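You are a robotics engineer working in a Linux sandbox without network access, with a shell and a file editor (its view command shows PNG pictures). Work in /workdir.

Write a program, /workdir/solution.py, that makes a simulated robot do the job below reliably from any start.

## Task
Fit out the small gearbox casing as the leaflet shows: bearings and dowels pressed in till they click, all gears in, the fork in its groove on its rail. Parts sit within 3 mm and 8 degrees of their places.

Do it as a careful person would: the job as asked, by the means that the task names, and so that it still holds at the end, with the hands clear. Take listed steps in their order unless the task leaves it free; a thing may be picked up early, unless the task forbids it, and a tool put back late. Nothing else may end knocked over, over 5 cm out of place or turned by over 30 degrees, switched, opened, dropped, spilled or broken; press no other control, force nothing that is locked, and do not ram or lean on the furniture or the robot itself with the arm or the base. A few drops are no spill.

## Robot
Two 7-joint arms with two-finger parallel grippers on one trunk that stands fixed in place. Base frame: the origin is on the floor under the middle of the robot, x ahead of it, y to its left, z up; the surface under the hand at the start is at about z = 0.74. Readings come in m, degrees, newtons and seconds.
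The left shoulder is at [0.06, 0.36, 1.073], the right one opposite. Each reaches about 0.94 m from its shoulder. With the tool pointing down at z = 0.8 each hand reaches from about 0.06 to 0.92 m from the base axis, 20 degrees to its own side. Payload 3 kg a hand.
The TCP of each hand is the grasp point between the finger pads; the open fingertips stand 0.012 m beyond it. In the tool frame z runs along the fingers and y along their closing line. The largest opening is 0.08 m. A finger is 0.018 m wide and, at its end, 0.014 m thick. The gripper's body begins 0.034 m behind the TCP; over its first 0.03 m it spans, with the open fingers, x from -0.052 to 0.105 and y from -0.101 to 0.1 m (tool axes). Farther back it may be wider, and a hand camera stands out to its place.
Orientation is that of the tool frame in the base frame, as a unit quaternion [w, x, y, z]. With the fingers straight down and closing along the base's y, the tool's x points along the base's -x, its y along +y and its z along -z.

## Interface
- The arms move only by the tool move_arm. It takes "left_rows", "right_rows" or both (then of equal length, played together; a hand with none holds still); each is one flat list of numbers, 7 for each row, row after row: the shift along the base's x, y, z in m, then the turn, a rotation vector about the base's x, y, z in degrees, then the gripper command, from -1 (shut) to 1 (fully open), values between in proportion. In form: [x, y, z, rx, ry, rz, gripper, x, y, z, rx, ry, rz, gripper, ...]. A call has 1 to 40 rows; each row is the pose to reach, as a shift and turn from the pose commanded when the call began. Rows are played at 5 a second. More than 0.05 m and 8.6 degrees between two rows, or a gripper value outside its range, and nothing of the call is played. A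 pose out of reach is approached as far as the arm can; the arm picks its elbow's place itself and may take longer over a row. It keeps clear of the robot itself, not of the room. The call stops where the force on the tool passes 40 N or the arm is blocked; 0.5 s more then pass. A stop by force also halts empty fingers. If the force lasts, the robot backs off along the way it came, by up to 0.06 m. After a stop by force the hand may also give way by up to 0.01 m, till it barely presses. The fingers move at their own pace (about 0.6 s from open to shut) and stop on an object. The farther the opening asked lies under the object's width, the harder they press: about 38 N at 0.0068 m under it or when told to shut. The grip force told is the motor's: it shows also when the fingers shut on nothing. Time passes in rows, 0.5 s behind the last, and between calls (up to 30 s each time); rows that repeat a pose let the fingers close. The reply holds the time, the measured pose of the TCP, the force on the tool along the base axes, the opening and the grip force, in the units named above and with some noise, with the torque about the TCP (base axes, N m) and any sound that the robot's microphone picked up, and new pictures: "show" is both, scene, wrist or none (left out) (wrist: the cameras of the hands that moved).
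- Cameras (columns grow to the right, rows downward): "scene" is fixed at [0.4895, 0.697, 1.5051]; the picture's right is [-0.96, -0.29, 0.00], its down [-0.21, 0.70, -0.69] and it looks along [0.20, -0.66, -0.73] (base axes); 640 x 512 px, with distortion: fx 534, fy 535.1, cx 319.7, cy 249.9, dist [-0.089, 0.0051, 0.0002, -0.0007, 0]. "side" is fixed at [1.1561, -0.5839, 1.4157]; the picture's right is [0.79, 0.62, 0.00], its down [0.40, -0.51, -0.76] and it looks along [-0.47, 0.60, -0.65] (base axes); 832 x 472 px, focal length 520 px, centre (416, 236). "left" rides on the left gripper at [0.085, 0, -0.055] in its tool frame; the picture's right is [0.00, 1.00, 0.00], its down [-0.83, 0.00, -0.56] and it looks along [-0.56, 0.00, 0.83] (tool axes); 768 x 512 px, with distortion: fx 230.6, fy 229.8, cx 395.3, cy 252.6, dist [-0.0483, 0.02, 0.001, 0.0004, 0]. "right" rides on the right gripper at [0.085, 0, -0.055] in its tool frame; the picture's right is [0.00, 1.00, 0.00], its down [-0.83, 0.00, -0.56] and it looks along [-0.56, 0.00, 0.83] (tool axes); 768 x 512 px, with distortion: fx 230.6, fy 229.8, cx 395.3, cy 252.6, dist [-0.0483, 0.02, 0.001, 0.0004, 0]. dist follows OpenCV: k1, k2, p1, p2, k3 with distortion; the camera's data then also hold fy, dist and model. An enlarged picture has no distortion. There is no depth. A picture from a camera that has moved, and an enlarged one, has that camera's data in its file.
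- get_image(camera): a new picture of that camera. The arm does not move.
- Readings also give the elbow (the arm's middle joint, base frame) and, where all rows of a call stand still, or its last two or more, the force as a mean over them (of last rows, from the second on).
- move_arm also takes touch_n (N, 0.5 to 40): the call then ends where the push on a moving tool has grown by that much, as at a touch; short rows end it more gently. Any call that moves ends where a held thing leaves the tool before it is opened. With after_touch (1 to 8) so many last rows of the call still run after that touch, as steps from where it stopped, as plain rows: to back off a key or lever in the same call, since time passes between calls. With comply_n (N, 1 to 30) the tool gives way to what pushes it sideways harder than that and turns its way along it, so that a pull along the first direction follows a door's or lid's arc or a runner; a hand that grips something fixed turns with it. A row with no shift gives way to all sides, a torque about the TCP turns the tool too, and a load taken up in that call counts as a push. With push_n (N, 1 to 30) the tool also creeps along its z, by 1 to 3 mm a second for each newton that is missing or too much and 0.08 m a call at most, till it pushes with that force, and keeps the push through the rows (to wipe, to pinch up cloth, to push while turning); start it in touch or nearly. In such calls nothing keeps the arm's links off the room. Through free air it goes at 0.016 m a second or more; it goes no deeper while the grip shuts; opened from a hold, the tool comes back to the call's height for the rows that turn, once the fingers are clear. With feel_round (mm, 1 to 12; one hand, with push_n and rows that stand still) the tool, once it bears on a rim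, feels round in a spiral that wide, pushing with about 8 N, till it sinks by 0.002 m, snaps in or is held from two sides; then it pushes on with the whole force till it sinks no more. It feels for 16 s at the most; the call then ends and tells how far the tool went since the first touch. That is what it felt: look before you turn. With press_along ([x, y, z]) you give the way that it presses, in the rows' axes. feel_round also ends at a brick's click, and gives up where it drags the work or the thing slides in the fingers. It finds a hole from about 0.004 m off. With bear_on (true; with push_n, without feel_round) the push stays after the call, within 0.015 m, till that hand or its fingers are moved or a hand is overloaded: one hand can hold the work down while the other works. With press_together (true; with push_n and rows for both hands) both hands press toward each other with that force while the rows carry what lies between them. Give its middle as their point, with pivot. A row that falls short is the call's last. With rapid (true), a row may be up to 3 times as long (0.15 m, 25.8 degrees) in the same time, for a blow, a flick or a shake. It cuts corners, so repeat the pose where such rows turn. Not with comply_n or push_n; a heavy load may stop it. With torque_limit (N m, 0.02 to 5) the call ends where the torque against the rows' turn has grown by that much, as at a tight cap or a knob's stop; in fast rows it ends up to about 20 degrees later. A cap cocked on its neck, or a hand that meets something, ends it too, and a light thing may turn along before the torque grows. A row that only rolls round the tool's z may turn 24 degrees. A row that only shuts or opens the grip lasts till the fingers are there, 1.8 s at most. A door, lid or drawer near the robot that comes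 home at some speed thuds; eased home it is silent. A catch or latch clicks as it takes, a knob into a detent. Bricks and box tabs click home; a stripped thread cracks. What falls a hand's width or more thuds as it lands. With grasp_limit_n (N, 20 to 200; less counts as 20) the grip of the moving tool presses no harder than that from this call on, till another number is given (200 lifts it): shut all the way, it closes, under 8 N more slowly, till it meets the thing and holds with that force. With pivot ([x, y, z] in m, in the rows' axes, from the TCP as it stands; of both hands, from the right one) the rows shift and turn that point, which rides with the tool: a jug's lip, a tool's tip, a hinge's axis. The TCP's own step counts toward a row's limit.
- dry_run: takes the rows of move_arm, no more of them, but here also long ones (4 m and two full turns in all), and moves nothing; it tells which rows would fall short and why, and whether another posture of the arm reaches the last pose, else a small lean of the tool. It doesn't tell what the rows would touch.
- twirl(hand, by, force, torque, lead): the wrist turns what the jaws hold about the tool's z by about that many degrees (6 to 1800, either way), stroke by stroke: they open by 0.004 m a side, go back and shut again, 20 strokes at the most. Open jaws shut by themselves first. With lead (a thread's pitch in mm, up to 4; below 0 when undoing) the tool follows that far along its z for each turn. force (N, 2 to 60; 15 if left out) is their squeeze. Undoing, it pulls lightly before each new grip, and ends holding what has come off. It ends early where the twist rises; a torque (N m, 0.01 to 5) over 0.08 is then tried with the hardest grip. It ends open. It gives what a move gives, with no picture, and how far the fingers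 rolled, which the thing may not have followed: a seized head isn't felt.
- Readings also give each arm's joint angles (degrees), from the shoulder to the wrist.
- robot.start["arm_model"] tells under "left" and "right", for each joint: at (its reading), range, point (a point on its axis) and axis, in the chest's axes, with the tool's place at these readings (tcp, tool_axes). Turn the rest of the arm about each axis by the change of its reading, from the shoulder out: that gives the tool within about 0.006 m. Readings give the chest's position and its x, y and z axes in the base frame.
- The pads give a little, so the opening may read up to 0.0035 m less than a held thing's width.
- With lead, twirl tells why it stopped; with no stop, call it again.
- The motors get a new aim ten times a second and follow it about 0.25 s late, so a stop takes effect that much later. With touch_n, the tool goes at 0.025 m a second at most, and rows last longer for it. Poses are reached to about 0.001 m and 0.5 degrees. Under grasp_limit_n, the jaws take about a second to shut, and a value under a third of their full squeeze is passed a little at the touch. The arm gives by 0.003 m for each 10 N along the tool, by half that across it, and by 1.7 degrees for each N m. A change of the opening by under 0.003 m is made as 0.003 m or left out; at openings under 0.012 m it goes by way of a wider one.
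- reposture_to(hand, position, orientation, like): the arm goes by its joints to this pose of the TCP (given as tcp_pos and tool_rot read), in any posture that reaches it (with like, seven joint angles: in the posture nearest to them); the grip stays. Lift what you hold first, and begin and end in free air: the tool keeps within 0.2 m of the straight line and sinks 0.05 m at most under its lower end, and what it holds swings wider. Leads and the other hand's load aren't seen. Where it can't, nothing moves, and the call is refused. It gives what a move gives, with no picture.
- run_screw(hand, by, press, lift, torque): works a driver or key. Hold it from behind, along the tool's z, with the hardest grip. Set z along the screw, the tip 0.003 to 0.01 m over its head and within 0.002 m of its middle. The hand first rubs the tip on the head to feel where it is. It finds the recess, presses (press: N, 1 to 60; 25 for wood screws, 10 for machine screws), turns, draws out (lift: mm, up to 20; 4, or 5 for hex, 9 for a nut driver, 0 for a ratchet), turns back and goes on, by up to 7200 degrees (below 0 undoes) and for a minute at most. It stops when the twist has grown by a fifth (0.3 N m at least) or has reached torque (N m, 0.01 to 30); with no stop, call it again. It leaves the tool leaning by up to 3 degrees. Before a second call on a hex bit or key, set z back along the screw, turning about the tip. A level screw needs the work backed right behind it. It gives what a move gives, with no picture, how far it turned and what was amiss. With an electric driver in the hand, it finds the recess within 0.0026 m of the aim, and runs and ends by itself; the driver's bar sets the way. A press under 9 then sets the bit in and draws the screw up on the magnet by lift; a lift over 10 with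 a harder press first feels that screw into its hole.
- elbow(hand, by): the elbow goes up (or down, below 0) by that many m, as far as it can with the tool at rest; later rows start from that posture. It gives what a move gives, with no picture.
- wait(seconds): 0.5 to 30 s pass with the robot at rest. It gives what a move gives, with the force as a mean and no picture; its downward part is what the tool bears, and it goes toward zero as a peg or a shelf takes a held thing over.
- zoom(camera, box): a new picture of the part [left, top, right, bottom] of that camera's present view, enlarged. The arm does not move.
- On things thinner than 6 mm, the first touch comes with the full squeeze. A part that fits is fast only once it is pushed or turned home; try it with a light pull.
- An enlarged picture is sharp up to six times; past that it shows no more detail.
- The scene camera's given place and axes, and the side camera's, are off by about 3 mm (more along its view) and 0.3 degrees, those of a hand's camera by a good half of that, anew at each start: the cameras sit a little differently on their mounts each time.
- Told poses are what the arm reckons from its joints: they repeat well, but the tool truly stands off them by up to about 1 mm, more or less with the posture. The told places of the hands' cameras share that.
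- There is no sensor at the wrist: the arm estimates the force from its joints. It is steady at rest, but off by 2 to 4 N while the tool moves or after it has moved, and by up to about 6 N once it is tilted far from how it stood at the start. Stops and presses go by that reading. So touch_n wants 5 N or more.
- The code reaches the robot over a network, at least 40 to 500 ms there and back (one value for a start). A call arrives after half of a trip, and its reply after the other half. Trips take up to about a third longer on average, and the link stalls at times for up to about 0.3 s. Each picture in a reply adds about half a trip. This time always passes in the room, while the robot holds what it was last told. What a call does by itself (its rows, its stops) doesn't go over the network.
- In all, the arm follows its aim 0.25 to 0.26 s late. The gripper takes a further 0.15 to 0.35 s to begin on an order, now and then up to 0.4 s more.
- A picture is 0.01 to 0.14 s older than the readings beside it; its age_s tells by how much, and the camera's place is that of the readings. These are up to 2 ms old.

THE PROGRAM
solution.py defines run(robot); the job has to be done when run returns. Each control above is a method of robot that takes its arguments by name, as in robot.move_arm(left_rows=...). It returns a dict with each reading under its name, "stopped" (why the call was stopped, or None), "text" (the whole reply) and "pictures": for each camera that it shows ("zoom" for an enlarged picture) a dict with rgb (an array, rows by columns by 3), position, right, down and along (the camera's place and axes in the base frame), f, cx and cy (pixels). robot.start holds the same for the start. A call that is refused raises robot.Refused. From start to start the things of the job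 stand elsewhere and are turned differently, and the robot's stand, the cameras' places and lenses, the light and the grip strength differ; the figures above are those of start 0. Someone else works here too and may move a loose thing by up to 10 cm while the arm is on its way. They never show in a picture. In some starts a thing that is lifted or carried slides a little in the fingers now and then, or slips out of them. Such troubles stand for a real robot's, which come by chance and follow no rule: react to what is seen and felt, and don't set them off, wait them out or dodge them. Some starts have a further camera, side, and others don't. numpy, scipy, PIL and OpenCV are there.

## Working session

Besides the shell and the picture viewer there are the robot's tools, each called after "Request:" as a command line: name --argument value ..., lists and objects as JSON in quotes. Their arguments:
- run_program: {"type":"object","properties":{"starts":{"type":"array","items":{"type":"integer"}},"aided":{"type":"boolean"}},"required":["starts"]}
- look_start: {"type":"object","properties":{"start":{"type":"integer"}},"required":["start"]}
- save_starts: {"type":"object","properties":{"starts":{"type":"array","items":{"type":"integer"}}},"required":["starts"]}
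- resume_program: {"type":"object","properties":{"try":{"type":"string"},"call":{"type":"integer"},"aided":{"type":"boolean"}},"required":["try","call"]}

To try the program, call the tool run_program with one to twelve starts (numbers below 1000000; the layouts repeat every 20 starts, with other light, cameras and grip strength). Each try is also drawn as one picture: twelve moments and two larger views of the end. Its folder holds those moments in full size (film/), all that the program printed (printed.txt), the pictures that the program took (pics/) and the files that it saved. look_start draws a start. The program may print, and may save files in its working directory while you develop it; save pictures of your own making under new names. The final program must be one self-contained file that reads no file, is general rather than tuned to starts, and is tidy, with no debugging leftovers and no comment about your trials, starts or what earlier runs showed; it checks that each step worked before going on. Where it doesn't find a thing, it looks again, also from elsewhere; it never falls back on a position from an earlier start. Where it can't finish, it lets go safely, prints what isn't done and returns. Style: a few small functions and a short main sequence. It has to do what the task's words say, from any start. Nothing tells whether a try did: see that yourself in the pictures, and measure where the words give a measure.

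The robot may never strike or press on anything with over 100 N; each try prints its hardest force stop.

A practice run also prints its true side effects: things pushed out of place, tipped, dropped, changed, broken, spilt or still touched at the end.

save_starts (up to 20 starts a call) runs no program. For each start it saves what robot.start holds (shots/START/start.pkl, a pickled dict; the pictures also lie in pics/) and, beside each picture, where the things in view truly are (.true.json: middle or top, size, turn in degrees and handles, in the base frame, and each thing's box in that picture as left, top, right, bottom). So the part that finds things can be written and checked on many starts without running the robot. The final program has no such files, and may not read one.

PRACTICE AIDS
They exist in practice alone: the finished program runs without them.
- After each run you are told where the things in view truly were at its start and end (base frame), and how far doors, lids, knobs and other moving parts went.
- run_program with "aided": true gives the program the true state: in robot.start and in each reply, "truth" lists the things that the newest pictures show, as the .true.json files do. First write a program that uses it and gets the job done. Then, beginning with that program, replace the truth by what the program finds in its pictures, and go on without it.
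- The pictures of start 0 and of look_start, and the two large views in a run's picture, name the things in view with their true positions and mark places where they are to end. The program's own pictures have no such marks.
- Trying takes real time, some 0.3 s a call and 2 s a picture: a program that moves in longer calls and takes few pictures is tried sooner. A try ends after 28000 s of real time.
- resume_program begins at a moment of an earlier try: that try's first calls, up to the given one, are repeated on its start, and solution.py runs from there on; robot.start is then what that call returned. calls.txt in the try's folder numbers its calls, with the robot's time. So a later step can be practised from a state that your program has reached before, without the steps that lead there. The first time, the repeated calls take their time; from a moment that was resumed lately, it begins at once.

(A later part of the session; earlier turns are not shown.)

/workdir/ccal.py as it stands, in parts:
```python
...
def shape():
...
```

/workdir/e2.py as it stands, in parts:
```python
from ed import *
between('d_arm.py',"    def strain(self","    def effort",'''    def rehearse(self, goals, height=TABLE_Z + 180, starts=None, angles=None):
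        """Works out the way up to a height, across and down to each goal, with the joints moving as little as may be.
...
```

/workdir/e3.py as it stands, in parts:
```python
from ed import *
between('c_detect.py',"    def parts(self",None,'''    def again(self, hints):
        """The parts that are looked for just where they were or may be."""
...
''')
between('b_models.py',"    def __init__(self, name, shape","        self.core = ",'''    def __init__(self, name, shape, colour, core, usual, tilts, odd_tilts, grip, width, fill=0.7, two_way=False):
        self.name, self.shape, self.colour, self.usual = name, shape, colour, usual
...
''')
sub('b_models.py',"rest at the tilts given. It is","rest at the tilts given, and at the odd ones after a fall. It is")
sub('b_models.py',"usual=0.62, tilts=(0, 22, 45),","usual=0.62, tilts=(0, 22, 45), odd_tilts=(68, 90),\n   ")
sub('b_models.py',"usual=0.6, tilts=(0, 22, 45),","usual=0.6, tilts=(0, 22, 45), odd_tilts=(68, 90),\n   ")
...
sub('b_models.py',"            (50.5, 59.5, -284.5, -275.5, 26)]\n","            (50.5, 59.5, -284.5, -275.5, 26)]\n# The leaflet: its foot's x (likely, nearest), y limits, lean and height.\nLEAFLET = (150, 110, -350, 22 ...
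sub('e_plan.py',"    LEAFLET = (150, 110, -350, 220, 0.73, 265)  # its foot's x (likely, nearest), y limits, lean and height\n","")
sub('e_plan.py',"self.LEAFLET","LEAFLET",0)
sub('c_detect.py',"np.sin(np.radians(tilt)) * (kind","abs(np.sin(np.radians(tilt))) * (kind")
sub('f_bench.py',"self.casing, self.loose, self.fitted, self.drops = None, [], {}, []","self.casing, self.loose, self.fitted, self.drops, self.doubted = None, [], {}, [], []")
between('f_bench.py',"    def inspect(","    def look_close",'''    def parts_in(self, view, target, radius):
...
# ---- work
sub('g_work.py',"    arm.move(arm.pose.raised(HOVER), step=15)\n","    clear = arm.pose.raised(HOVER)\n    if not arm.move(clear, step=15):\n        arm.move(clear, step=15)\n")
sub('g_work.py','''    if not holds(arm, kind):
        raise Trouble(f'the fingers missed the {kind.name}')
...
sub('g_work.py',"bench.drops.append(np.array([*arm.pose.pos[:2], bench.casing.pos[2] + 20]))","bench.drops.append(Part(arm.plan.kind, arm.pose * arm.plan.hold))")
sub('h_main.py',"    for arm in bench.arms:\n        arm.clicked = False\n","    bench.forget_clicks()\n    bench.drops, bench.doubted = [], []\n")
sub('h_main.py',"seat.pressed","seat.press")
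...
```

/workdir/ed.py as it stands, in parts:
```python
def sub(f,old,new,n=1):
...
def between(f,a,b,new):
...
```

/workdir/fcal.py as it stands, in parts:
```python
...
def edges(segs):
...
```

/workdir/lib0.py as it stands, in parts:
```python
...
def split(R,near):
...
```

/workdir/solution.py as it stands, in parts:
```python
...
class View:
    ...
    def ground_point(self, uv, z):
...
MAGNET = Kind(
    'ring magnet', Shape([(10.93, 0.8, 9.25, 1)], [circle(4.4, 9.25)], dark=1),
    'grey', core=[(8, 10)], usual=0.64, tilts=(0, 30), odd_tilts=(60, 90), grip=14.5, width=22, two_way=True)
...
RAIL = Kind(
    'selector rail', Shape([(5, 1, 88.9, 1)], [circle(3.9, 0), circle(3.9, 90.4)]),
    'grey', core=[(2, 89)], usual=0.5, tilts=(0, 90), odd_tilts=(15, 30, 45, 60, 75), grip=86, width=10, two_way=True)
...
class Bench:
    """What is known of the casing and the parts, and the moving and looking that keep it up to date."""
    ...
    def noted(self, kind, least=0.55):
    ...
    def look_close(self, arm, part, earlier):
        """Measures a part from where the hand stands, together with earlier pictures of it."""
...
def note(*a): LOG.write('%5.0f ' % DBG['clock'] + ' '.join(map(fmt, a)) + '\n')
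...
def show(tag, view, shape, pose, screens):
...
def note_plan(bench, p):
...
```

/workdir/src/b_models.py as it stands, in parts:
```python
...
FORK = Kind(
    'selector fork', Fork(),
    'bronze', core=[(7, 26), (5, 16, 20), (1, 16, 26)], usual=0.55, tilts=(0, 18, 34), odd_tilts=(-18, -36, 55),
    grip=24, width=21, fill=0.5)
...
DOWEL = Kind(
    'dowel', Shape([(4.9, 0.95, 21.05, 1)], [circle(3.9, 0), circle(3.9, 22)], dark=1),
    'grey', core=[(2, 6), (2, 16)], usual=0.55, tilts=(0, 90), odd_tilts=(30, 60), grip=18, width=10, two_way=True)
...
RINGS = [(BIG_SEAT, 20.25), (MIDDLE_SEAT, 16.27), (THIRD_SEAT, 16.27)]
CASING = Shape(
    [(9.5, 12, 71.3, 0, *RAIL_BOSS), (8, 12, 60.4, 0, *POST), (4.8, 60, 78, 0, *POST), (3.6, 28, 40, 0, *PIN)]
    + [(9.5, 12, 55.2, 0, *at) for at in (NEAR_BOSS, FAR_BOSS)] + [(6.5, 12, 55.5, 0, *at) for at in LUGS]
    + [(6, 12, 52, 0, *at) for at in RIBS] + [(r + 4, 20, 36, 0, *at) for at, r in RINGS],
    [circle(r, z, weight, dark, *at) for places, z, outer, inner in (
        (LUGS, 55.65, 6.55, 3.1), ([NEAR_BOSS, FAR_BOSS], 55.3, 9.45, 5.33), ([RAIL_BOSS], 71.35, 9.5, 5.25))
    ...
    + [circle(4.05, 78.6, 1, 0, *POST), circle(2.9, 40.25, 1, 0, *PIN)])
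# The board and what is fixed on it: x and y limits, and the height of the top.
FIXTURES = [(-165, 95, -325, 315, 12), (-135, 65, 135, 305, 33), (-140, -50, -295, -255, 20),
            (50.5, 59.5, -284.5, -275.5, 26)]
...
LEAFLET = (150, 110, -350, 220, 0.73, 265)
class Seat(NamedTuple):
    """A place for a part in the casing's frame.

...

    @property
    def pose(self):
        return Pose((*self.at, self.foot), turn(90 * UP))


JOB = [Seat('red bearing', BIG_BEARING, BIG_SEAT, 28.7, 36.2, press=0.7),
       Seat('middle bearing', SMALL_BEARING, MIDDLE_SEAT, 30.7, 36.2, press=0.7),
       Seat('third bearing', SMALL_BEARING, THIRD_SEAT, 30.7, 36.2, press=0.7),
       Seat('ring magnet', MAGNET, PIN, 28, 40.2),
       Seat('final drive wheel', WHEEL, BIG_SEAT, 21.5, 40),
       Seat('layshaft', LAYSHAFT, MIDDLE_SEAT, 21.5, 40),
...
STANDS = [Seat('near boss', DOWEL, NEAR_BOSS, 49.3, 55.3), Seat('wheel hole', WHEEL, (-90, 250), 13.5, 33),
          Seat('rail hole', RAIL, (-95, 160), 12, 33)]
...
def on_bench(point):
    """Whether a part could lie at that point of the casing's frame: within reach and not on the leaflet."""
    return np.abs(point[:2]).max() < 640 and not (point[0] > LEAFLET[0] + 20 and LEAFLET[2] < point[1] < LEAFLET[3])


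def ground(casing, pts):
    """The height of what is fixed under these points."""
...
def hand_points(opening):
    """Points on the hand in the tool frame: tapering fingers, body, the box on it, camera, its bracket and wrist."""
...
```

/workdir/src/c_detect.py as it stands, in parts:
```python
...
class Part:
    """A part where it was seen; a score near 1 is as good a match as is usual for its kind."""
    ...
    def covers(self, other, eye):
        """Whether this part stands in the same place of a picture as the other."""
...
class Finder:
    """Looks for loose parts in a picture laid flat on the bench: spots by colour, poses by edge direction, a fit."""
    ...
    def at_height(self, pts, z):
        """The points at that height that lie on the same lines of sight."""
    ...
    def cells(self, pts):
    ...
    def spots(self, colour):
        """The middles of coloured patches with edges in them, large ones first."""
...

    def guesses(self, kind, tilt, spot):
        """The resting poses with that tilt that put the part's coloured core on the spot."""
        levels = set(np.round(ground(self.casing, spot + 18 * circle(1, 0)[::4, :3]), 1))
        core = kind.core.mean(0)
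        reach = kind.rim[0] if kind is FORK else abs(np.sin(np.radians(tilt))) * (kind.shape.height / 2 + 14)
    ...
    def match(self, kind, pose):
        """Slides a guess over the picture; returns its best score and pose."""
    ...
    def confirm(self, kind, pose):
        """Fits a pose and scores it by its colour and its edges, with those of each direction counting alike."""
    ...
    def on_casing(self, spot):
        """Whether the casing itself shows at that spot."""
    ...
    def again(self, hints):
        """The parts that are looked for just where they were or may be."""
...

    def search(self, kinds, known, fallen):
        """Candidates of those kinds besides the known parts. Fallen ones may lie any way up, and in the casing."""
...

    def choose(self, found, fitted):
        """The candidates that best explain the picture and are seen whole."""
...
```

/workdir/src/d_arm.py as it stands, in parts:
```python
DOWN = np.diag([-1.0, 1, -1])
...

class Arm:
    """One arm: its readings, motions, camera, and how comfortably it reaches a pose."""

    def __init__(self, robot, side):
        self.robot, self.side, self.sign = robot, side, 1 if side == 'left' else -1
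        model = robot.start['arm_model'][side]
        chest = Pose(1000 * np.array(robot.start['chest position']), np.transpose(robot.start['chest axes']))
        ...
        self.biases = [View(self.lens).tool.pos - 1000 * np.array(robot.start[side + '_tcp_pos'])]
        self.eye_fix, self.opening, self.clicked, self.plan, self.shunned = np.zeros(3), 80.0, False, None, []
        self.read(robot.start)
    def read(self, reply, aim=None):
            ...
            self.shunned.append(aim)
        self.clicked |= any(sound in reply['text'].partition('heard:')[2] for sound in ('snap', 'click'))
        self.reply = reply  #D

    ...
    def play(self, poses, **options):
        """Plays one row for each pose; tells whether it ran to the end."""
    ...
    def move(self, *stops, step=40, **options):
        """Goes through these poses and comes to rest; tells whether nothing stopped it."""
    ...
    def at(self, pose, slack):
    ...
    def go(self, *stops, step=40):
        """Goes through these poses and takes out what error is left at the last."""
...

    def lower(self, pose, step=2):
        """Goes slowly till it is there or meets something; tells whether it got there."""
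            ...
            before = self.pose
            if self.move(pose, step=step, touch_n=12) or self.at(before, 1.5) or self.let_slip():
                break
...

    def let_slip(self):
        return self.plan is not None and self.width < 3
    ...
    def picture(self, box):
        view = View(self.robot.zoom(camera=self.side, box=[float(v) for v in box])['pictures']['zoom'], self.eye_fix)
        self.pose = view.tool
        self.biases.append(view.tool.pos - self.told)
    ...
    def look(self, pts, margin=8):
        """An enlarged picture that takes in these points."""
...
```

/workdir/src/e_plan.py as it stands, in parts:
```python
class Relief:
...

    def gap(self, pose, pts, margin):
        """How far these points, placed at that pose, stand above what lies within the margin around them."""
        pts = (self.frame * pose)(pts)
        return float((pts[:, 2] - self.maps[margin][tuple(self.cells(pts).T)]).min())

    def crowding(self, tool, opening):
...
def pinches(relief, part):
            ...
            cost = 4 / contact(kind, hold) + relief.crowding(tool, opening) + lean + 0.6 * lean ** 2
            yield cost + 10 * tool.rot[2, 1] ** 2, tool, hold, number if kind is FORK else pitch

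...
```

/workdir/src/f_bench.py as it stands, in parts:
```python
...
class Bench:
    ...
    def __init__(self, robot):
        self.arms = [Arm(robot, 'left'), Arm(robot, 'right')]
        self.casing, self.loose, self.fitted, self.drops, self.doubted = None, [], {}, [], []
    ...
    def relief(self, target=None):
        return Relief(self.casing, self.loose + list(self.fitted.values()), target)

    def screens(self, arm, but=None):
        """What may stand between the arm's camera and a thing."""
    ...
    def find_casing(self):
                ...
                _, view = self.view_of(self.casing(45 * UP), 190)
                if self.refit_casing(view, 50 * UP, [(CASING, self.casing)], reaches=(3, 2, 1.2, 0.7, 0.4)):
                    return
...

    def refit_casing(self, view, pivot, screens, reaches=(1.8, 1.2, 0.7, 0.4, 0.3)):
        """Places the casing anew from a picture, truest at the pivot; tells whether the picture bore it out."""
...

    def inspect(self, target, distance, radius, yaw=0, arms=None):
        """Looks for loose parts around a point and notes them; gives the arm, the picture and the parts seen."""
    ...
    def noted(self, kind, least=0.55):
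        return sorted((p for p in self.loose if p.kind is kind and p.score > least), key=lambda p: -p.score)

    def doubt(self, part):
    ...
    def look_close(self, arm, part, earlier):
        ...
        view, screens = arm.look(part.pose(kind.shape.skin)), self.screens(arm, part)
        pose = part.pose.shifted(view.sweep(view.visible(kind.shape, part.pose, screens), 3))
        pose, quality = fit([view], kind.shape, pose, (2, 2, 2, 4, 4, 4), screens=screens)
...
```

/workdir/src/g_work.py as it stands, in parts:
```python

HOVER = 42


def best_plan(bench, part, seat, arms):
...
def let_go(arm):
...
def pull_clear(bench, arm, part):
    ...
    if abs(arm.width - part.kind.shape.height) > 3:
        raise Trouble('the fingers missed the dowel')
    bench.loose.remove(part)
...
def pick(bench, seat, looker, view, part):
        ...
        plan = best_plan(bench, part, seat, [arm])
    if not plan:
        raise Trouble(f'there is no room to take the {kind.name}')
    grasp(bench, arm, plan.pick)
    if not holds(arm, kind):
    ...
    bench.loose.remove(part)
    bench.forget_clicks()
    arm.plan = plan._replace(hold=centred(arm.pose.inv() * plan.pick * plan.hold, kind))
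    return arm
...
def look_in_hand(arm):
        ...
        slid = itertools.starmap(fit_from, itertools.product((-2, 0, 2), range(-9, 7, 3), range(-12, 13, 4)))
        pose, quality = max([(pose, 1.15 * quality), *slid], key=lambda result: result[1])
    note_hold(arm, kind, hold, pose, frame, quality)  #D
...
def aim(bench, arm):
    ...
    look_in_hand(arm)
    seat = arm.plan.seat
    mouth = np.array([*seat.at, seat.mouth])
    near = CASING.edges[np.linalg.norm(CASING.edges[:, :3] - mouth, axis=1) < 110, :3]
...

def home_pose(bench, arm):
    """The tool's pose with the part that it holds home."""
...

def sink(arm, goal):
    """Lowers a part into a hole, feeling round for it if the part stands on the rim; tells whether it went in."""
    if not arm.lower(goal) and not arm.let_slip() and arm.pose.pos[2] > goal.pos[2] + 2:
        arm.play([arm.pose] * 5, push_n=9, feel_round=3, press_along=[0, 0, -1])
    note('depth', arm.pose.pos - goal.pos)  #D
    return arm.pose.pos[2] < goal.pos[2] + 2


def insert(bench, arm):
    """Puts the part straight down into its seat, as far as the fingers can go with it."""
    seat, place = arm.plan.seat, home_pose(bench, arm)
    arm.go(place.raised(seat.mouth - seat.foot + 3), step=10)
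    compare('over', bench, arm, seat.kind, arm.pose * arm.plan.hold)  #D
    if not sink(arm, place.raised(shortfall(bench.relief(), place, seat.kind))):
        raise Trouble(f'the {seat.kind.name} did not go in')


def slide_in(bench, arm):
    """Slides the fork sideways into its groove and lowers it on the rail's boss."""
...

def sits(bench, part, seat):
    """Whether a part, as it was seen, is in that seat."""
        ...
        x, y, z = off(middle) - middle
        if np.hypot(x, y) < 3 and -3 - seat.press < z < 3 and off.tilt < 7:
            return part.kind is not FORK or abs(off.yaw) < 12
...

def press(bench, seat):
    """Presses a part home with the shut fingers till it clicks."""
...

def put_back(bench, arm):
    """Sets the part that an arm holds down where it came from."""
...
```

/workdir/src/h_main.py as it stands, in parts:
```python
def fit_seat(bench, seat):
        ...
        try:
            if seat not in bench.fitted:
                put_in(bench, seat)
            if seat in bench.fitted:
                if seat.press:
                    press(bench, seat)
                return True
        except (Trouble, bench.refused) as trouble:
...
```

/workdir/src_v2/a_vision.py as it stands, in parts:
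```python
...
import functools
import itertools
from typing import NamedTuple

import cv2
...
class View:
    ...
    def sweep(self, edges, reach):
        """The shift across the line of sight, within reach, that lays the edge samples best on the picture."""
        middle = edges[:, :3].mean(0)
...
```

View /workdir/m1.png

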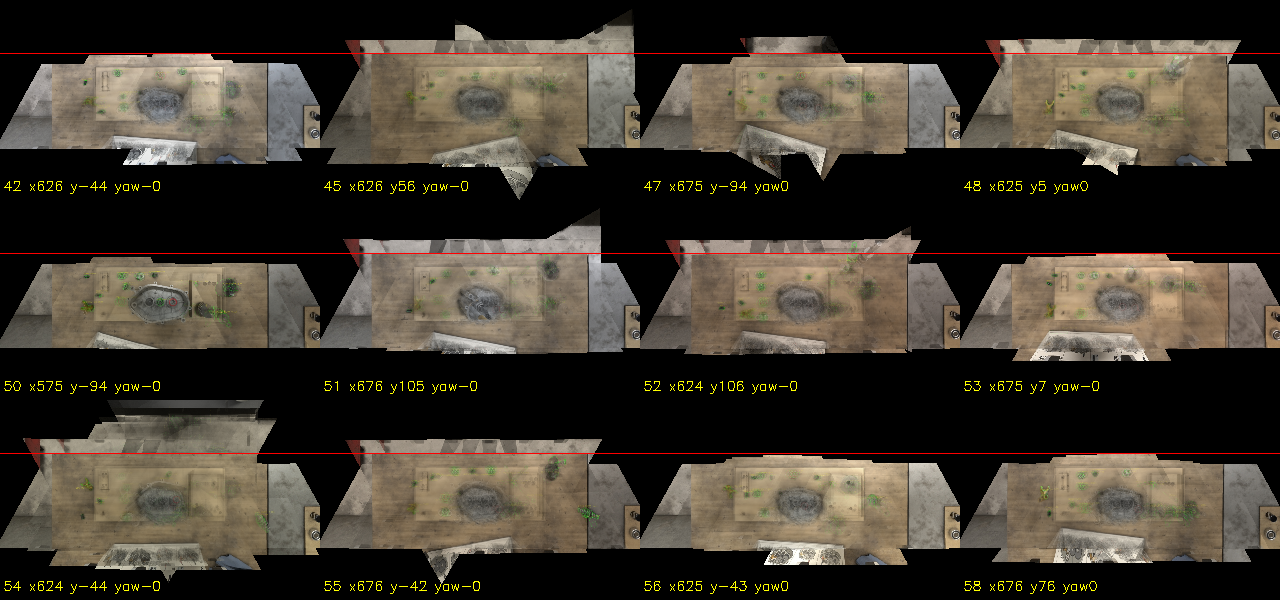

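```bash
cd /workdir && rm -rf src_v3 && cp -r src src_v3 && cat ed.py && cat fset.py | head -30 && cat > e4.py <<'E'
from ed import *
# --- models
sub('b_models.py','''    """Whether a part could lie at that point of the casing's frame: within reach and not on the leaflet."""
    return np.abs(point[:2]).max() < 640 and not (point[0] > LEAFLET[0] + 20 and LEAFLET[2] < point[1] < LEAFLET[3])
''','''    """Whether a part could lie at that point of the casing's frame: over the table and not on the leaflet."""
    x, y, _ = point
    x0, x1, y0, y1 = TABLE
    return x0 < x < x1 and y0 < y < y1 and not (x > LEAFLET[0] + 20 and LEAFLET[2] < y < LEAFLET[3])
''')
sub('b_models.py','''# The board and what is fixed on it: x and y limits, and the height of the top.
''','''# The table's x and y limits. Then the same, with the height of the top, for the board and what is fixed on it.
TABLE = (-238, 400, -550, 540)
''')
sub('b_models.py','''    @property
    def pose(self):
        return Pose((*self.at, self.foot), turn(90 * UP))
''','''    @property
    def pose(self):
        return Pose((*self.at, self.foot), turn(90 * UP))

    @property
    def entry(self):
        return np.array([*self.at, self.mouth])
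''')
# --- finder
sub('c_detect.py','''    def guesses(self, kind, tilt, spot):
        """The resting poses with that tilt that put the part's coloured core on the spot."""
        levels = set(np.round(ground(self.casing, spot + 18 * circle(1, 0)[::4, :3]), 1))
        core''','''    def levels(self, spot, relief):
        """The heights that a part seen at the spot may rest on; with a relief, also what is in line behind it."""
        levels = set(np.round(ground(self.casing, spot + 18 * circle(1, 0)[::4, :3]), 1))
        if relief:
            sight = self.at_height(spot, self.casing.pos[2] + np.c_[np.arange(100, 0, -1)])
            behind = sight[relief.gaps(Pose(), sight, 1) < 0][:1, 2]
            levels.update(z for z in behind if z > max(levels) + 6)
        return levels

    def guesses(self, kind, tilt, spot, levels):
        """The resting poses with that tilt that put the part's coloured core on the spot."""
        core''')
between('c_detect.py','    def search(self, kinds, known, fallen):','    def choose(self','''    def search(self, kinds, known, relief=None):
        """Candidates of those kinds besides the known parts.

        With a relief they may have fallen, and lie any way up on whatever it holds.
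        """
        found = []
        for colour in sorted({kind.colour for kind in kinds}):
            for spot in self.spots(colour):
                probe = Part(DOWEL, Pose(spot - DOWEL.core.mean(0)))
                if any(part.covers(probe, self.view.eye) for part in known + found if part.score > 0.95):
                    continue
                if colour == 'grey' and not relief and self.on_casing(spot):
                    continue
                levels = self.levels(spot, relief)
                for kind in (k for k in kinds if k.colour == colour):
                    best = [max((self.match(kind, pose) for pose in self.guesses(kind, tilt, spot, levels)),
                                key=lambda match: match[0]) for tilt in kind.tilts + kind.odd_tilts * bool(relief)]
                    least = max(0.15, 0.8 * max(score for score, _ in best))
                    found += [self.confirm(kind, pose) for score, pose in best if score > least]
        return [part for part in found if not relief or relief.has_room(part)]

''')
# --- relief
sub('e_plan.py','''    def gap(self, pose, pts, margin):
        """How far these points, placed at that pose, stand above what lies within the margin around them."""
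        pts = (self.frame * pose)(pts)
        return float((pts[:, 2] - self.maps[margin][tuple(self.cells(pts).T)]).min())
''','''    def gaps(self, pose, pts, margin):
        """How far these points, placed at that pose, stand above what lies within the margin around them."""
        pts = (self.frame * pose)(pts)
        return pts[:, 2] - self.maps[margin][tuple(self.cells(pts).T)]

    def gap(self, pose, pts, margin):
        return float(self.gaps(pose, pts, margin).min())

    def has_room(self, part):
        """Whether a part could be at its pose without lying deep in something else."""
        return np.mean(self.gaps(part.pose, part.kind.cloud, 1) < -8) < 0.2
''')
sub('e_plan.py','''            yield cost + 10 * tool.rot[2, 1] ** 2, tool''','''            hidden_prongs = max(0, -hold.rot[0, 0]) if kind is FORK else 0
            yield cost + 10 * tool.rot[2, 1] ** 2 + hidden_prongs, tool''')
# --- arm
sub('d_arm.py','''class Arm:
    """One arm: its readings, motions, camera, and how comfortably it reaches a pose."""

    def __init__(self, robot, side):
        self.robot, self.side, self.sign = robot, side, 1 if side == 'left' else -1
''','''class Ear:
    """Tells whether a press fit has clicked home, and how many have popped loose without clicking again."""

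    def __init__(self):
        self.clicked, self.loosened = False, 0

    def listen(self, reply):
        for sound in re.findall('snap|click|pop', ' '.join(re.findall('heard:.*', reply['text']))):
            self.clicked = sound != 'pop'
            self.loosened = max(0, self.loosened + (-1 if self.clicked else 1))
        return reply


class Arm:
    """One arm: its readings, motions, camera, and how comfortably it reaches a pose."""

    def __init__(self, robot, side, ear):
        self.robot, self.side, self.sign, self.ear = robot, side, 1 if side == 'left' else -1, ear
''')
sub('a_vision.py','import itertools\n','import itertools\nimport re\n')
sub('d_arm.py','''self.eye_fix, self.opening, self.clicked, self.plan, self.shunned = np.zeros(3), 80.0, False, None, []''','''self.eye_fix, self.opening, self.plan, self.shunned = np.zeros(3), 80.0, None, []''')
sub('d_arm.py','''        self.clicked |= any(sound in reply['text'].partition('heard:')[2] for sound in ('snap', 'click'))
''','''        self.ear.listen(reply)
''')
sub('d_arm.py','''        view = View(self.robot.zoom(camera=self.side, box=[float(v) for v in box])['pictures']['zoom'], self.eye_fix)
''','''        reply = self.robot.zoom(camera=self.side, box=[float(v) for v in box])
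        self.ear.listen(reply)
        view = View(reply['pictures']['zoom'], self.eye_fix)
''')
sub('d_arm.py','''            self.loosened = max(0, self.loosened + (-1 if self.clicked else 1))
        return reply
''','''            self.loosened = max(0, self.loosened + (-1 if self.clicked else 1))
''')
sub('d_arm.py','def lower(self, pose, step=2):','def lower(self, pose, step=2, touch=12):')
sub('d_arm.py','step=step, touch_n=12)','step=step, touch_n=touch)')
sub('d_arm.py','''    def let_slip(self):''','''    def push_down(self, force, rows=10, wiggle=0):
        """Presses down with that force, while the tool goes round a circle of that radius."""
        ring = [self.pose.shifted(wiggle * turn(a * UP)[0]) for a in np.linspace(0, 360, rows - 2)]
        self.play(ring + [self.pose] * 2, push_n=float(force), press_along=[0, 0, -1])

    def let_slip(self):''')
# --- bench
between('f_bench.py','        self.arms = [Arm(robot','    def screens(self','''        self.ear = Ear()
        self.arms = [Arm(robot, side, self.ear) for side in ('left', 'right')]
        self.casing, self.loose, self.filled, self.drops, self.doubted = None, [], [], [], []
        self.sides, self.refused = itertools.cycle((90, -90, 180, 0)), robot.Refused

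    def part_in(self, seat):
        return Part(seat.kind, self.casing * seat.pose)

    @property
    def fitted(self):
        return [self.part_in(seat) for seat in self.filled]

    def relief(self, target=None):
        return Relief(self.casing, self.loose + self.fitted, target)

''')
sub('f_bench.py','self.loose + list(self.fitted.values())\n','self.loose + self.fitted\n')
sub('f_bench.py',', [(CASING, self.casing)], reaches=(3, 2, 1.2, 0.7, 0.4)):',', [(CASING, self.casing)], slack=2):')
between('f_bench.py','    def refit_casing(self','    def inspect(self','''    def refit_casing(self, view, pivot, screens, slack=1):
        """Places the casing anew from a picture, truest at the pivot; tells whether the picture bore it out."""
        def fit_from(x, y, yaw_spread=2):
            reaches = (1.8 * slack, 1.2 * slack, 0.7 * slack, 0.4 * slack, 0.3)
            return fit([view], CASING, self.casing.shifted((x, y, 0)), (2, 2, 1.5, 0.25, 0.25, yaw_spread),
                       Pose(self.casing(pivot)), screens, reaches)

        pose, quality = fit_from(0, 0, 0.5)
        if quality < 0.35:
            moved = max(itertools.starmap(fit_from, itertools.product(range(-6, 7, 3), repeat=2)), key=by_quality)
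            note('refit wide', quality, moved[1])  #D
            pose, quality = moved if moved[1] > 1.25 * quality else (pose, quality)
        note('refit', pose(pivot) - self.casing(pivot), pose.yaw, pose.tilt, quality)  #D
        show('casing', view, CASING, pose, screens)  #D
        if quality > 0.25:
            self.casing = levelled(pose, pivot)
        return quality > 0.25

    def look_at_casing(self, arm, seat):
        """Measures the casing around a seat from where the hand stands."""
        near = CASING.edges[np.linalg.norm(CASING.edges[:, :3] - seat.entry, axis=1) < 110, :3]
        if len(near):
            view = arm.look(self.casing(near), margin=4)
            held = [(arm.plan.kind.shape, arm.pose * arm.plan.hold)] if arm.plan else []
            self.refit_casing(view, seat.entry, self.screens(arm) + held)

    def parts_in(self, view, target, radius):
        """The loose parts around a point of a picture. Only kinds that are not all accounted for are searched for."""
        finder, fitted = Finder(view, self.casing, target, radius), self.fitted
        wanted = [seat.kind for seat in JOB if seat not in self.filled]
        stood = [self.part_in(stand) for stand in STANDS if stand.kind is not DOWEL]
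        found = finder.again(hint for hint in self.loose + stood if hint.kind in wanted)
        sure = [p.kind for p in found + [p for p in self.loose if not view.shows(p.middle)] if p.score > 0.85]
        missing = {kind for kind in wanted if sure.count(kind) < wanted.count(kind)}
        fallen = {drop.kind for drop in self.drops} & missing
        found += finder.search(missing - fallen, fitted + found)
        if fallen:
            found += finder.search(fallen, fitted + found, Relief(self.casing, fitted))
        for part in found:
            part.score -= 0.1 * sum(p.kind is part.kind and apart(p.middle, part.middle) < 8 for p in self.doubted)
        return finder.choose(found, fitted)

''')
sub('f_bench.py','''        return sorted((p for p in self.loose if p.kind is kind and p.score > least), key=lambda p: -p.score)
''','''        """The sightings of a kind, those first that are clear and near where one has fallen."""
        falls = [drop.middle for drop in self.drops[-1:] if drop.kind is kind]
        return sorted((p for p in self.loose if p.kind is kind and p.score > least),
                      key=lambda p: sum(min(apart(p.middle, fall) / 600, 0.3) for fall in falls) - p.score)
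''')
between('f_bench.py','''        pose = part.pose.shifted(view.sweep(view.visible(kind.shape, part.pose, screens), 3))''','''        note('close\'''','''
        def fit_from(about_x, about_y, reach=6):
            lean = turn(np.array([about_x, about_y, 0]) * 300 / kind.size)
            start = Pose(part.middle, lean) * Pose(-part.middle) * part.pose
            start = start.shifted(view.sweep(view.visible(kind.shape, start, screens), reach))
            return fit([view], kind.shape, start, [2 * reach / 3] * 3 + [4] * 3, screens=screens)

        pose, quality = fit_from(0, 0, 3)
        if quality < 0.7 * kind.usual:
            leant = itertools.starmap(fit_from, itertools.product(range(-2, 3), repeat=2))
            note('close wide', quality / kind.usual)  #D
            pose, quality = max([(pose, quality), *leant], key=by_quality)
''')
sub('a_vision.py','''class Trouble(Exception):''','''def apart(a, b):
    """The distance of two points, seen from above."""
    return float(np.hypot(a[0] - b[0], a[1] - b[1]))


class Trouble(Exception):''')
sub('a_vision.py','''    return now, float(agree @ weight / weight.sum())
''','''    return now, float(agree @ weight / weight.sum())


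def by_quality(result):
    return result[1]
''')
sub('a_vision.py','''        """The shift across the line of sight, within reach, that lays the edge samples best on the picture."""
''','''        """The shift across the line of sight, within reach, that lays the edge samples best on the picture."""
        if len(edges) == 0:
            return np.zeros(3)
''')
sub('c_detect.py','return max(results, key=lambda r: r[1])','return max(results, key=by_quality)')
sub('c_detect.py','np.linalg.norm((spot - self.around)[:2])','apart(spot, self.around)')
sub('c_detect.py','''and np.linalg.norm((part.middle - self.around)[:2]) < self.radius
                and on_bench''','''and apart(part.middle, self.around) < self.radius and on_bench''')
sub('f_bench.py','np.linalg.norm((part.middle - arm.pose.pos)[:2])','apart(part.middle, arm.pose.pos)')
sub('f_bench.py','np.linalg.norm((part.middle - target)[:2])','apart(part.middle, target)')
# --- work
between('g_work.py','def best_plan(','def grasp(','''def best_plan(bench, part, seat, arms):
    """The best way to the seat, or else to a place where the part can be taken anew; None if there is neither."""
    relief = bench.relief(part)
    stands = [s for s in STANDS if s.kind is part.kind and s.at != seat.at
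              and all(apart(p.middle, bench.casing(s.entry)) > 25 for p in bench.loose)]
    options = list(plans(arms, relief, bench.casing, part, [seat] + stands))
    if not options and part.kind.flat:
        x, y, z = bench.casing.inv()(relief.free_spot(part.middle))
        options = plans(arms, relief, bench.casing, part, [Seat('board', part.kind, (x, y), z, z + 18)])
    plan = min(options, key=lambda plan: plan.cost + 1.5 * (plan.seat != seat), default=None)
    note_plan(bench, plan)  #D
    return plan


''')
sub('b_models.py','''        self.size = np.ptp(self.cloud, axis=0).max()
''','''        self.size, self.flat = np.ptp(self.cloud, axis=0).max(), shape.height < width
''')
between('g_work.py','def pull_clear(','def cramped(','''def top_grips(relief, dowel, width):
    """Costs and tool poses that pinch a lying dowel from above, across that width."""
    by_ends = width > DOWEL.width
    heading = np.degrees(np.arctan2(*dowel.pose.axis[1::-1])) + 90 * by_ends
    for flip, skew, side in itertools.product((0, 180), np.linspace(-1, 1, 9), np.linspace(-1, 1, 7)):
        rot = turn((heading + flip + 20 * skew) * UP) @ DOWN
        tool = Pose(dowel.middle + side * (6 if by_ends else 11) * rot[:, 0] + (7 + TIP_GAP) * UP, rot)
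        lift = np.clip(0.3 - relief.gap(tool, hand_points(width + 8), 1), 0, 2)
        yield skew ** 2 + side ** 2 + lift / 2, tool.raised(lift)


def pull_clear(bench, arm, dowel):
    """Takes a lying dowel by its sides or its ends and lays it where there is room."""
    relief, middle = bench.relief(dowel), dowel.middle
    width = min(DOWEL.width, 22, key=lambda width: min(
        cost + relief.crowding(tool, width + 8) for cost, tool in top_grips(relief, dowel, width)))
    arm, tool = bench.go_to_best(top_grips(relief, dowel, width), [arm], width + 8, HOVER, dowel)
    note('pull clear by', width)  #D
    grasp(bench, arm, tool)
    if abs(arm.width - width) > 3:
        raise Trouble('the fingers missed the dowel')
    bench.loose.remove(dowel)
    arm.plan = Plan(0, arm, DOWEL, tool, tool.inv() * dowel.pose, None, None)
    shift = relief.free_spot(middle) + 5.2 * UP - middle
    bench.travel(arm, tool.shifted(shift).raised(10), arm.plan.hold(DOWEL.shape.skin))
    arm.lower(tool.shifted(shift))
    let_go(arm)
    bench.loose.append(Part(DOWEL, dowel.pose.shifted(shift)))


''')
sub('g_work.py','''    if not plan:
        raise Trouble(f'there is no room''','''    if not plan:
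        bench.doubt(part)
        raise Trouble(f'there is no room''')
sub('g_work.py','    bench.forget_clicks()\n    arm.plan = plan','    bench.ear.clicked = False\n    arm.plan = plan')
sub('g_work.py','*slid], key=lambda result: result[1])','*slid], key=by_quality)')
between('g_work.py','''    seat = arm.plan.seat
    mouth = np.array''','def home_pose(','''    bench.look_at_casing(arm, arm.plan.seat)


''')
between('g_work.py','def sink(','def insert(','''def sink(arm, goal):
    """Lowers a part into a hole, easing it in if it sticks and feeling round if it stands on the rim.

    Tells whether it went in.
    """
    def short():
        return arm.pose.pos[2] - goal.pos[2] > 3.2

    push = np.clip(7 + arm.force[2], 4, 11)
    if not arm.lower(goal) and not arm.let_slip():
        arm.push_down(push, wiggle=0.8)
    if short() and not arm.let_slip():
        arm.play([arm.pose] * 5, push_n=9, feel_round=3, press_along=[0, 0, -1])
    note('depth', arm.pose.pos - goal.pos)  #D
    return not short() and not arm.let_slip()


''')
between('g_work.py','def slide_in(','def sits(','''def slide_in(bench, arm, height):
    """Slides the fork sideways into its groove, that far over its place, and lowers it on the rail's boss."""
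    place = home_pose(bench, arm)
    level = place.raised(height)
    start = level.shifted(-FORK_RUN * bench.casing.rot[:, 1])
    arm.go(start.raised(12), step=10)
    if not arm.lower(start, step=4):
        raise Trouble('the fork met something beside its groove')
    if not arm.lower(level, step=1.2, touch=7) and not arm.at(level, 2.2):
        arm.move(start, step=4)
        raise Trouble('the fork did not go into its groove')
    arm.move(place.raised(0.6))


def deliver(bench, arm):
    """Gets the part that an arm holds into its seat, with a fresh start if it does not go in."""
    kind = arm.plan.kind
    for height in FORK_HEIGHTS:
        try:
            line_up(bench, arm)
            return slide_in(bench, arm, height) if kind is FORK else insert(bench, arm)
        except Trouble as trouble:
            note('!! again:', str(trouble))  #D
            if height == FORK_HEIGHTS[-1] or not holds(arm, kind):
                raise trouble
            arm.move(arm.pose.raised(15), step=5)


''')
sub('g_work.py','HOVER = 42\n','HOVER = 42\nFORK_HEIGHTS = (1.6, 0.6, 2.8)\n')
sub('g_work.py','-3 - seat.press < z < 3 and','-3 - seat.press < z < (4.2 if seat.press else 3) and')
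between('g_work.py','def press(','def put_back(','''def push_on(bench, seat):
    """Pushes on a seat's part with the shut fingers, harder till it clicks; gives how far it then stands proud."""
    top = bench.casing((*seat.at, seat.foot + seat.kind.shape.height + 1))
    tools = [(0, Pose(top + 12 * UP, turn(yaw * UP) @ DOWN)) for yaw in range(0, 360, 15)]
    arm, tool = bench.go_to_best(tools, opening=0, lift=12)
    arm.lower(tool.raised(1.5), step=3)
    arm.push_down(18, rows=6)
    for wiggle in (0, 1.5):
        if not bench.ear.clicked:
            arm.push_down(30, wiggle=wiggle)
    proud = arm.pose.pos[2] - tool.pos[2] + seat.press
    note('press', proud, bench.ear.clicked)  #D
    arm.go(tool.raised(30))
    return proud


def press(bench, seat):
    """Presses a part home and checks by ear and by its height that it is."""
    proud = push_on(bench, seat)
    if not -2 < proud < 2 + seat.press * (not bench.ear.clicked):
        bench.filled.remove(seat)
        bench.drops.append(bench.part_in(seat))
        raise Trouble(f'the {seat.name} does not sit in its seat')
    if not bench.ear.clicked and proud > seat.press - 2:
        raise Trouble(f'the {seat.name} did not click')


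def press_loosened(bench):
    """Presses on the bearings, through the shafts in them, while one is heard to have come loose."""
    stacks = {seat.at: seat for seat in bench.filled if any(seat.at == at for at, _ in RINGS)}
    for seat in reversed(stacks.values()):
        if bench.ear.loosened:
            bench.ear.clicked = False
            push_on(bench, seat)
    bench.ear.loosened = 0


def place(bench, arm):
    """Delivers the part that an arm holds and lets go; gives the part as it is then seen."""
    deliver(bench, arm)
    plan, pushed_aside = arm.plan, apart(arm.pose.pos, home_pose(bench, arm).pos) > 1.5
    let_go(arm)
    if pushed_aside:
        bench.look_at_casing(arm, plan.seat)
    return look_at_released(bench, arm, plan.kind, bench.casing * plan.home)


def put_in(bench, seat):
    """One go at a seat: it ends with the part in it, or where it can be taken anew."""
    looker, view, part = bench.locate(seat)
    if not sits(bench, part, seat):
        arm = pick(bench, seat, looker, view, part)
        if arm is None:
            return
        part = place(bench, arm)
        bench.loose.append(Part(part.kind, part.pose, 1.5))
        if part.score < 0.65:
            return bench.drops.append(part)
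    if sits(bench, part, seat):
        bench.loose = [other for other in bench.loose if np.linalg.norm(other.middle - part.middle) > 1]
        bench.filled.append(seat)


''')
sub('g_work.py','''    seat, place = arm.plan.seat, home_pose(bench, arm)
    arm.go(place.raised(seat.mouth - seat.foot + 3), step=10)''','''    seat, home = arm.plan.seat, home_pose(bench, arm)
    arm.go(home.raised(seat.mouth - seat.foot + 3), step=10)''')
sub('g_work.py','place.raised(shortfall(bench.relief(), place, seat.kind))','home.raised(shortfall(bench.relief(), home, seat.kind))')
sub('g_work.py','''    place = home_pose(bench, arm)
    level = place.raised(height)''','''    home = home_pose(bench, arm)
    level = home.raised(height)''')
sub('g_work.py','arm.move(place.raised(0.6))','arm.move(home.raised(0.6))')
sub('h_main.py','''    bench.forget_clicks()
    bench.drops, bench.doubted = [], []''','''    bench.ear.clicked, bench.drops, bench.doubted = False, [], []''')
sub('h_main.py','''            if seat not in bench.fitted:
                put_in(bench, seat)
            if seat in bench.fitted:
                if seat.press:
                    press(bench, seat)
''','''            if seat not in bench.filled:
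                put_in(bench, seat)
            if seat in bench.filled:
                if seat.press:
                    press(bench, seat)
                press_loosened(bench)
''')
E
python e4.py && python build.py && python -m pyflakes solution.py | grep -v "multiple\|redefin" | head
```

```text
def sub(f,old,new,n=1):
    f='src/'+f; s=open(f).read(); assert old in s,(f,old); open(f,'w').write(s.replace(old,new) if n==0 else s.replace(old,new,n))
def between(f,a,b,new):
    f='src/'+f; s=open(f).read(); i=s.index(a); j=s.index(b,i) if b else len(s); open(f,'w').write(s[:i]+new+s[j:])
"""test set for the Finder: (tag, view, casing, target, radius, truth parts)"""
from tplan import *
import os
def true_parts(truth,casing,loose_only=True):
    P=[Part(KIND[NAME[t['name']]],truepose(t)) for t in truth if t['name'] in NAME and abs(t['centre'][1]*1000-casing.pos[1])<650]
    return P
def old_set(starts=S):
    for s in starts:
        casing,parts=layout(s); L=ds.load(s)['log']
        for i,e in enumerate(L):
            if e['tag'] in('survey','wide') and not(s==17 and e['tag']=='wide'):
                v=View(ds.pic(e),F[s,e['side']]); wide=e['tag']=='wide'
                yield f'{s}{e["tag"][0]}{i}',v,casing,(np.array(e['t']['centre'])*1000 if wide else v.ground_point((384,256),752)),(60 if wide else 190),parts,[]
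def load(d,name,D=None):
    D=D or pickle.load(open(d+'/data.pkl','rb')); e=D[name]; P=dict(e['P'])
    P['rgb']=cv2.imread(sorted(glob.glob(d+'/pics/*_zoom.png'))[e['z']-1])[:,:,::-1].copy(); v=View(P); v.eye=e['eye']; return v,e
def new_set(pat):
    for d in sorted(glob.glob('runs/'+pat)):
        D=pickle.load(open(d+'/data.pkl','rb'))
        for name in D:
            if name.endswith('seen') and D[name]['truth']:
                v,e=load(d,name,D); casing=Pose(*e['casing']); parts=true_parts(e['truth'],casing)
                fitted=[p for p in parts if in_casing(casing.inv()(p.middle),30) and p.middle[2]>768]
                t=v.ground_point((384,256),752); yield d[5:]+'/'+name,v,casing,t,(140 if np.linalg.norm(t-v.eye)<245 else 190),[p for p in parts if p not in fitted],fitted
1692 lines
python3.13: No module named pyflakes
```

```bash
cd /workdir && export OMP_NUM_THREADS=1 OPENBLAS_NUM_THREADS=1; head -12 tplan.py; cat > t4.py <<'E'
import os,sys,glob,pickle,time,cv2,numpy as np
sys.path.insert(0,'/workdir'); os.chdir('/tmp'); import solution as S; os.chdir('/workdir')
from solution import *
S.note=lambda *a: print('   ',*map(S.fmt,a)); S.show=S.compare=lambda *a:None
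def load(d,name):
    D=pickle.load(open(d+'/data.pkl','rb')); e=D[name]; P=dict(e['P'])
    P['rgb']=cv2.imread(sorted(glob.glob(d+'/pics/*_zoom.png'))[e['z']-1])[:,:,::-1].copy(); v=View(P); v.eye=e['eye']; return v,e
def bench(e,n):
    b=Bench.__new__(Bench); b.casing=Pose(*e['casing']); b.loose,b.filled,b.drops,b.doubted=[],JOB[:n],[],[]; return b
class A: pass
def arm(v,e):
    a=A(); a.pose=v.tool; a.width=min(e['width']); a.look=lambda *x,**k:v; a.plan=None; return a
if __name__=='__main__':
    d='runs/019_start54'
    v0,e0=load(d,'d029_seen'); b=bench(e0,3); P=[p for p in b.parts_in(v0,v0.ground_point((384,256),760),140) if p.kind is MAGNET]
    print([(p.score,p.pose.tilt) for p in P])
    v,e=load(d,'d030_close'); p=Part(MAGNET,Pose(*e['pose']).shifted((0.35,-0.25,2.96))); b.loose=[p]; t=time.time()
    a=arm(v,e); a.width=28; b.look_close(a,p,[v0]); print(p.pose.tilt,b.casing.inv()(p.middle),time.time()-t)
    for name in 'd105_seen d107_seen d110_seen d121_seen d132_seen'.split():
        v,e=load(d,name); b=bench(e,9); b.drops=[Part(RAIL,b.casing*Pose((-95,160,110)))]; b.loose=[Part(DOWEL,Pose((0,0,0)))]*2; t=time.time()
        b.loose=b.parts_in(v,v.ground_point((384,256),760),210)
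        print(name,'%.1fs'%(time.time()-t),[('%.2f'%p.score,b.casing.inv()(p.middle).round(),round(p.pose.tilt)) for p in b.noted(RAIL)])
    d='runs/019_start50'
    for name in sorted(n for n in pickle.load(open(d+'/data.pkl','rb')) if 'casing' in n)[5:9]:
        v,e=load(d,name); b=bench(e,1); a=arm(v,e); t=time.time(); b.look_at_casing(a,JOB[1]); print(name,'%.1fs'%(time.time()-t),b.casing.pos.round(1))
E
python t4.py
```

```text
from tarm import *
exec(open('src/e_plan.py').read())
import json
def layout(i):
    th={}
    for f in glob.glob(f'shots/{i}/pics/*.true.json'):
        for t in json.load(open(f))['things']: th[(t['name'],tuple(t['centre']))]=t
    b=[t for t in th.values() if t['name']=='casing parts board'][0]['centre']
    casing=Pose([b[0]*1000+35,b[1]*1000+5,740]); parts=[]
    for t in th.values():
        if t['name'] in NAME and abs(t['centre'][1]-b[1])<.65:
            p=Part(KIND[NAME[t['name']]],truepose(t))
[(0.953732582648048, 19.300185045981898)]
    close wide 0.45
    close ring magnet 1.05 (2.33 0.70 -4.00) 0.45
0.0001960781842338234 [-123.13346183   34.10225134   22.46823557] 0.30147409439086914
d105_seen 8.6s [('0.96', array([-99., 141., 120.]), 12), ('1.06', array([ -2., 117.,  78.]), 42), ('1.11', array([50., 89., 65.]), 47), ('0.76', array([-47., 117., 133.]), 29)]
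d107_seen 10.2s [('0.95', array([-97., 139.,  98.]), 14), ('0.96', array([-44.,  73.,  86.]), 45), ('0.87', array([-223.,  155.,   27.]), 75), ('0.78', array([-42.,  87., 107.]), 14), ('0.82', array([-208.,   69.,   50.]), 57), ('0.78', array([-216.,  143.,   80.]), 30), ('0.83', array([-60., -13.,  85.]), 44), ('0.77', array([-71.,  17., 108.]), 1), ('0.70', array([-34.,   5.,  98.]), 29)]
d110_seen 7.1s []
d121_seen 4.4s [('1.13', array([50., 90., 65.]), 48), ('0.99', array([ -3., 118.,  77.]), 43), ('0.75', array([-54., 129.,  17.]), 90), ('0.69', array([-73.,  29.,  83.]), 44)]
d132_seen 6.4s [('1.11', array([-95., 135., 116.]), 16), ('0.92', array([ 19., -86.,  76.]), 44), ('0.65', array([-55.,  82., 107.]), 14), ('0.80', array([34., 23., 78.]), 47), ('0.70', array([54., 83., 65.]), 42), ('0.65', array([-70., -12.,  99.]), 31)]
    refit wide 0.20 0.52
    refit (-3.11 0.21 -0.16) -0.17 0.28 0.52
d028_casing 0.6s [571.8 -93.7 739.9]
    refit wide 0.22 0.50
    refit (-3.10 0.27 -0.07) -0.24 0.26 0.50
d030_casing 0.5s [571.8 -93.7 740. ]
```

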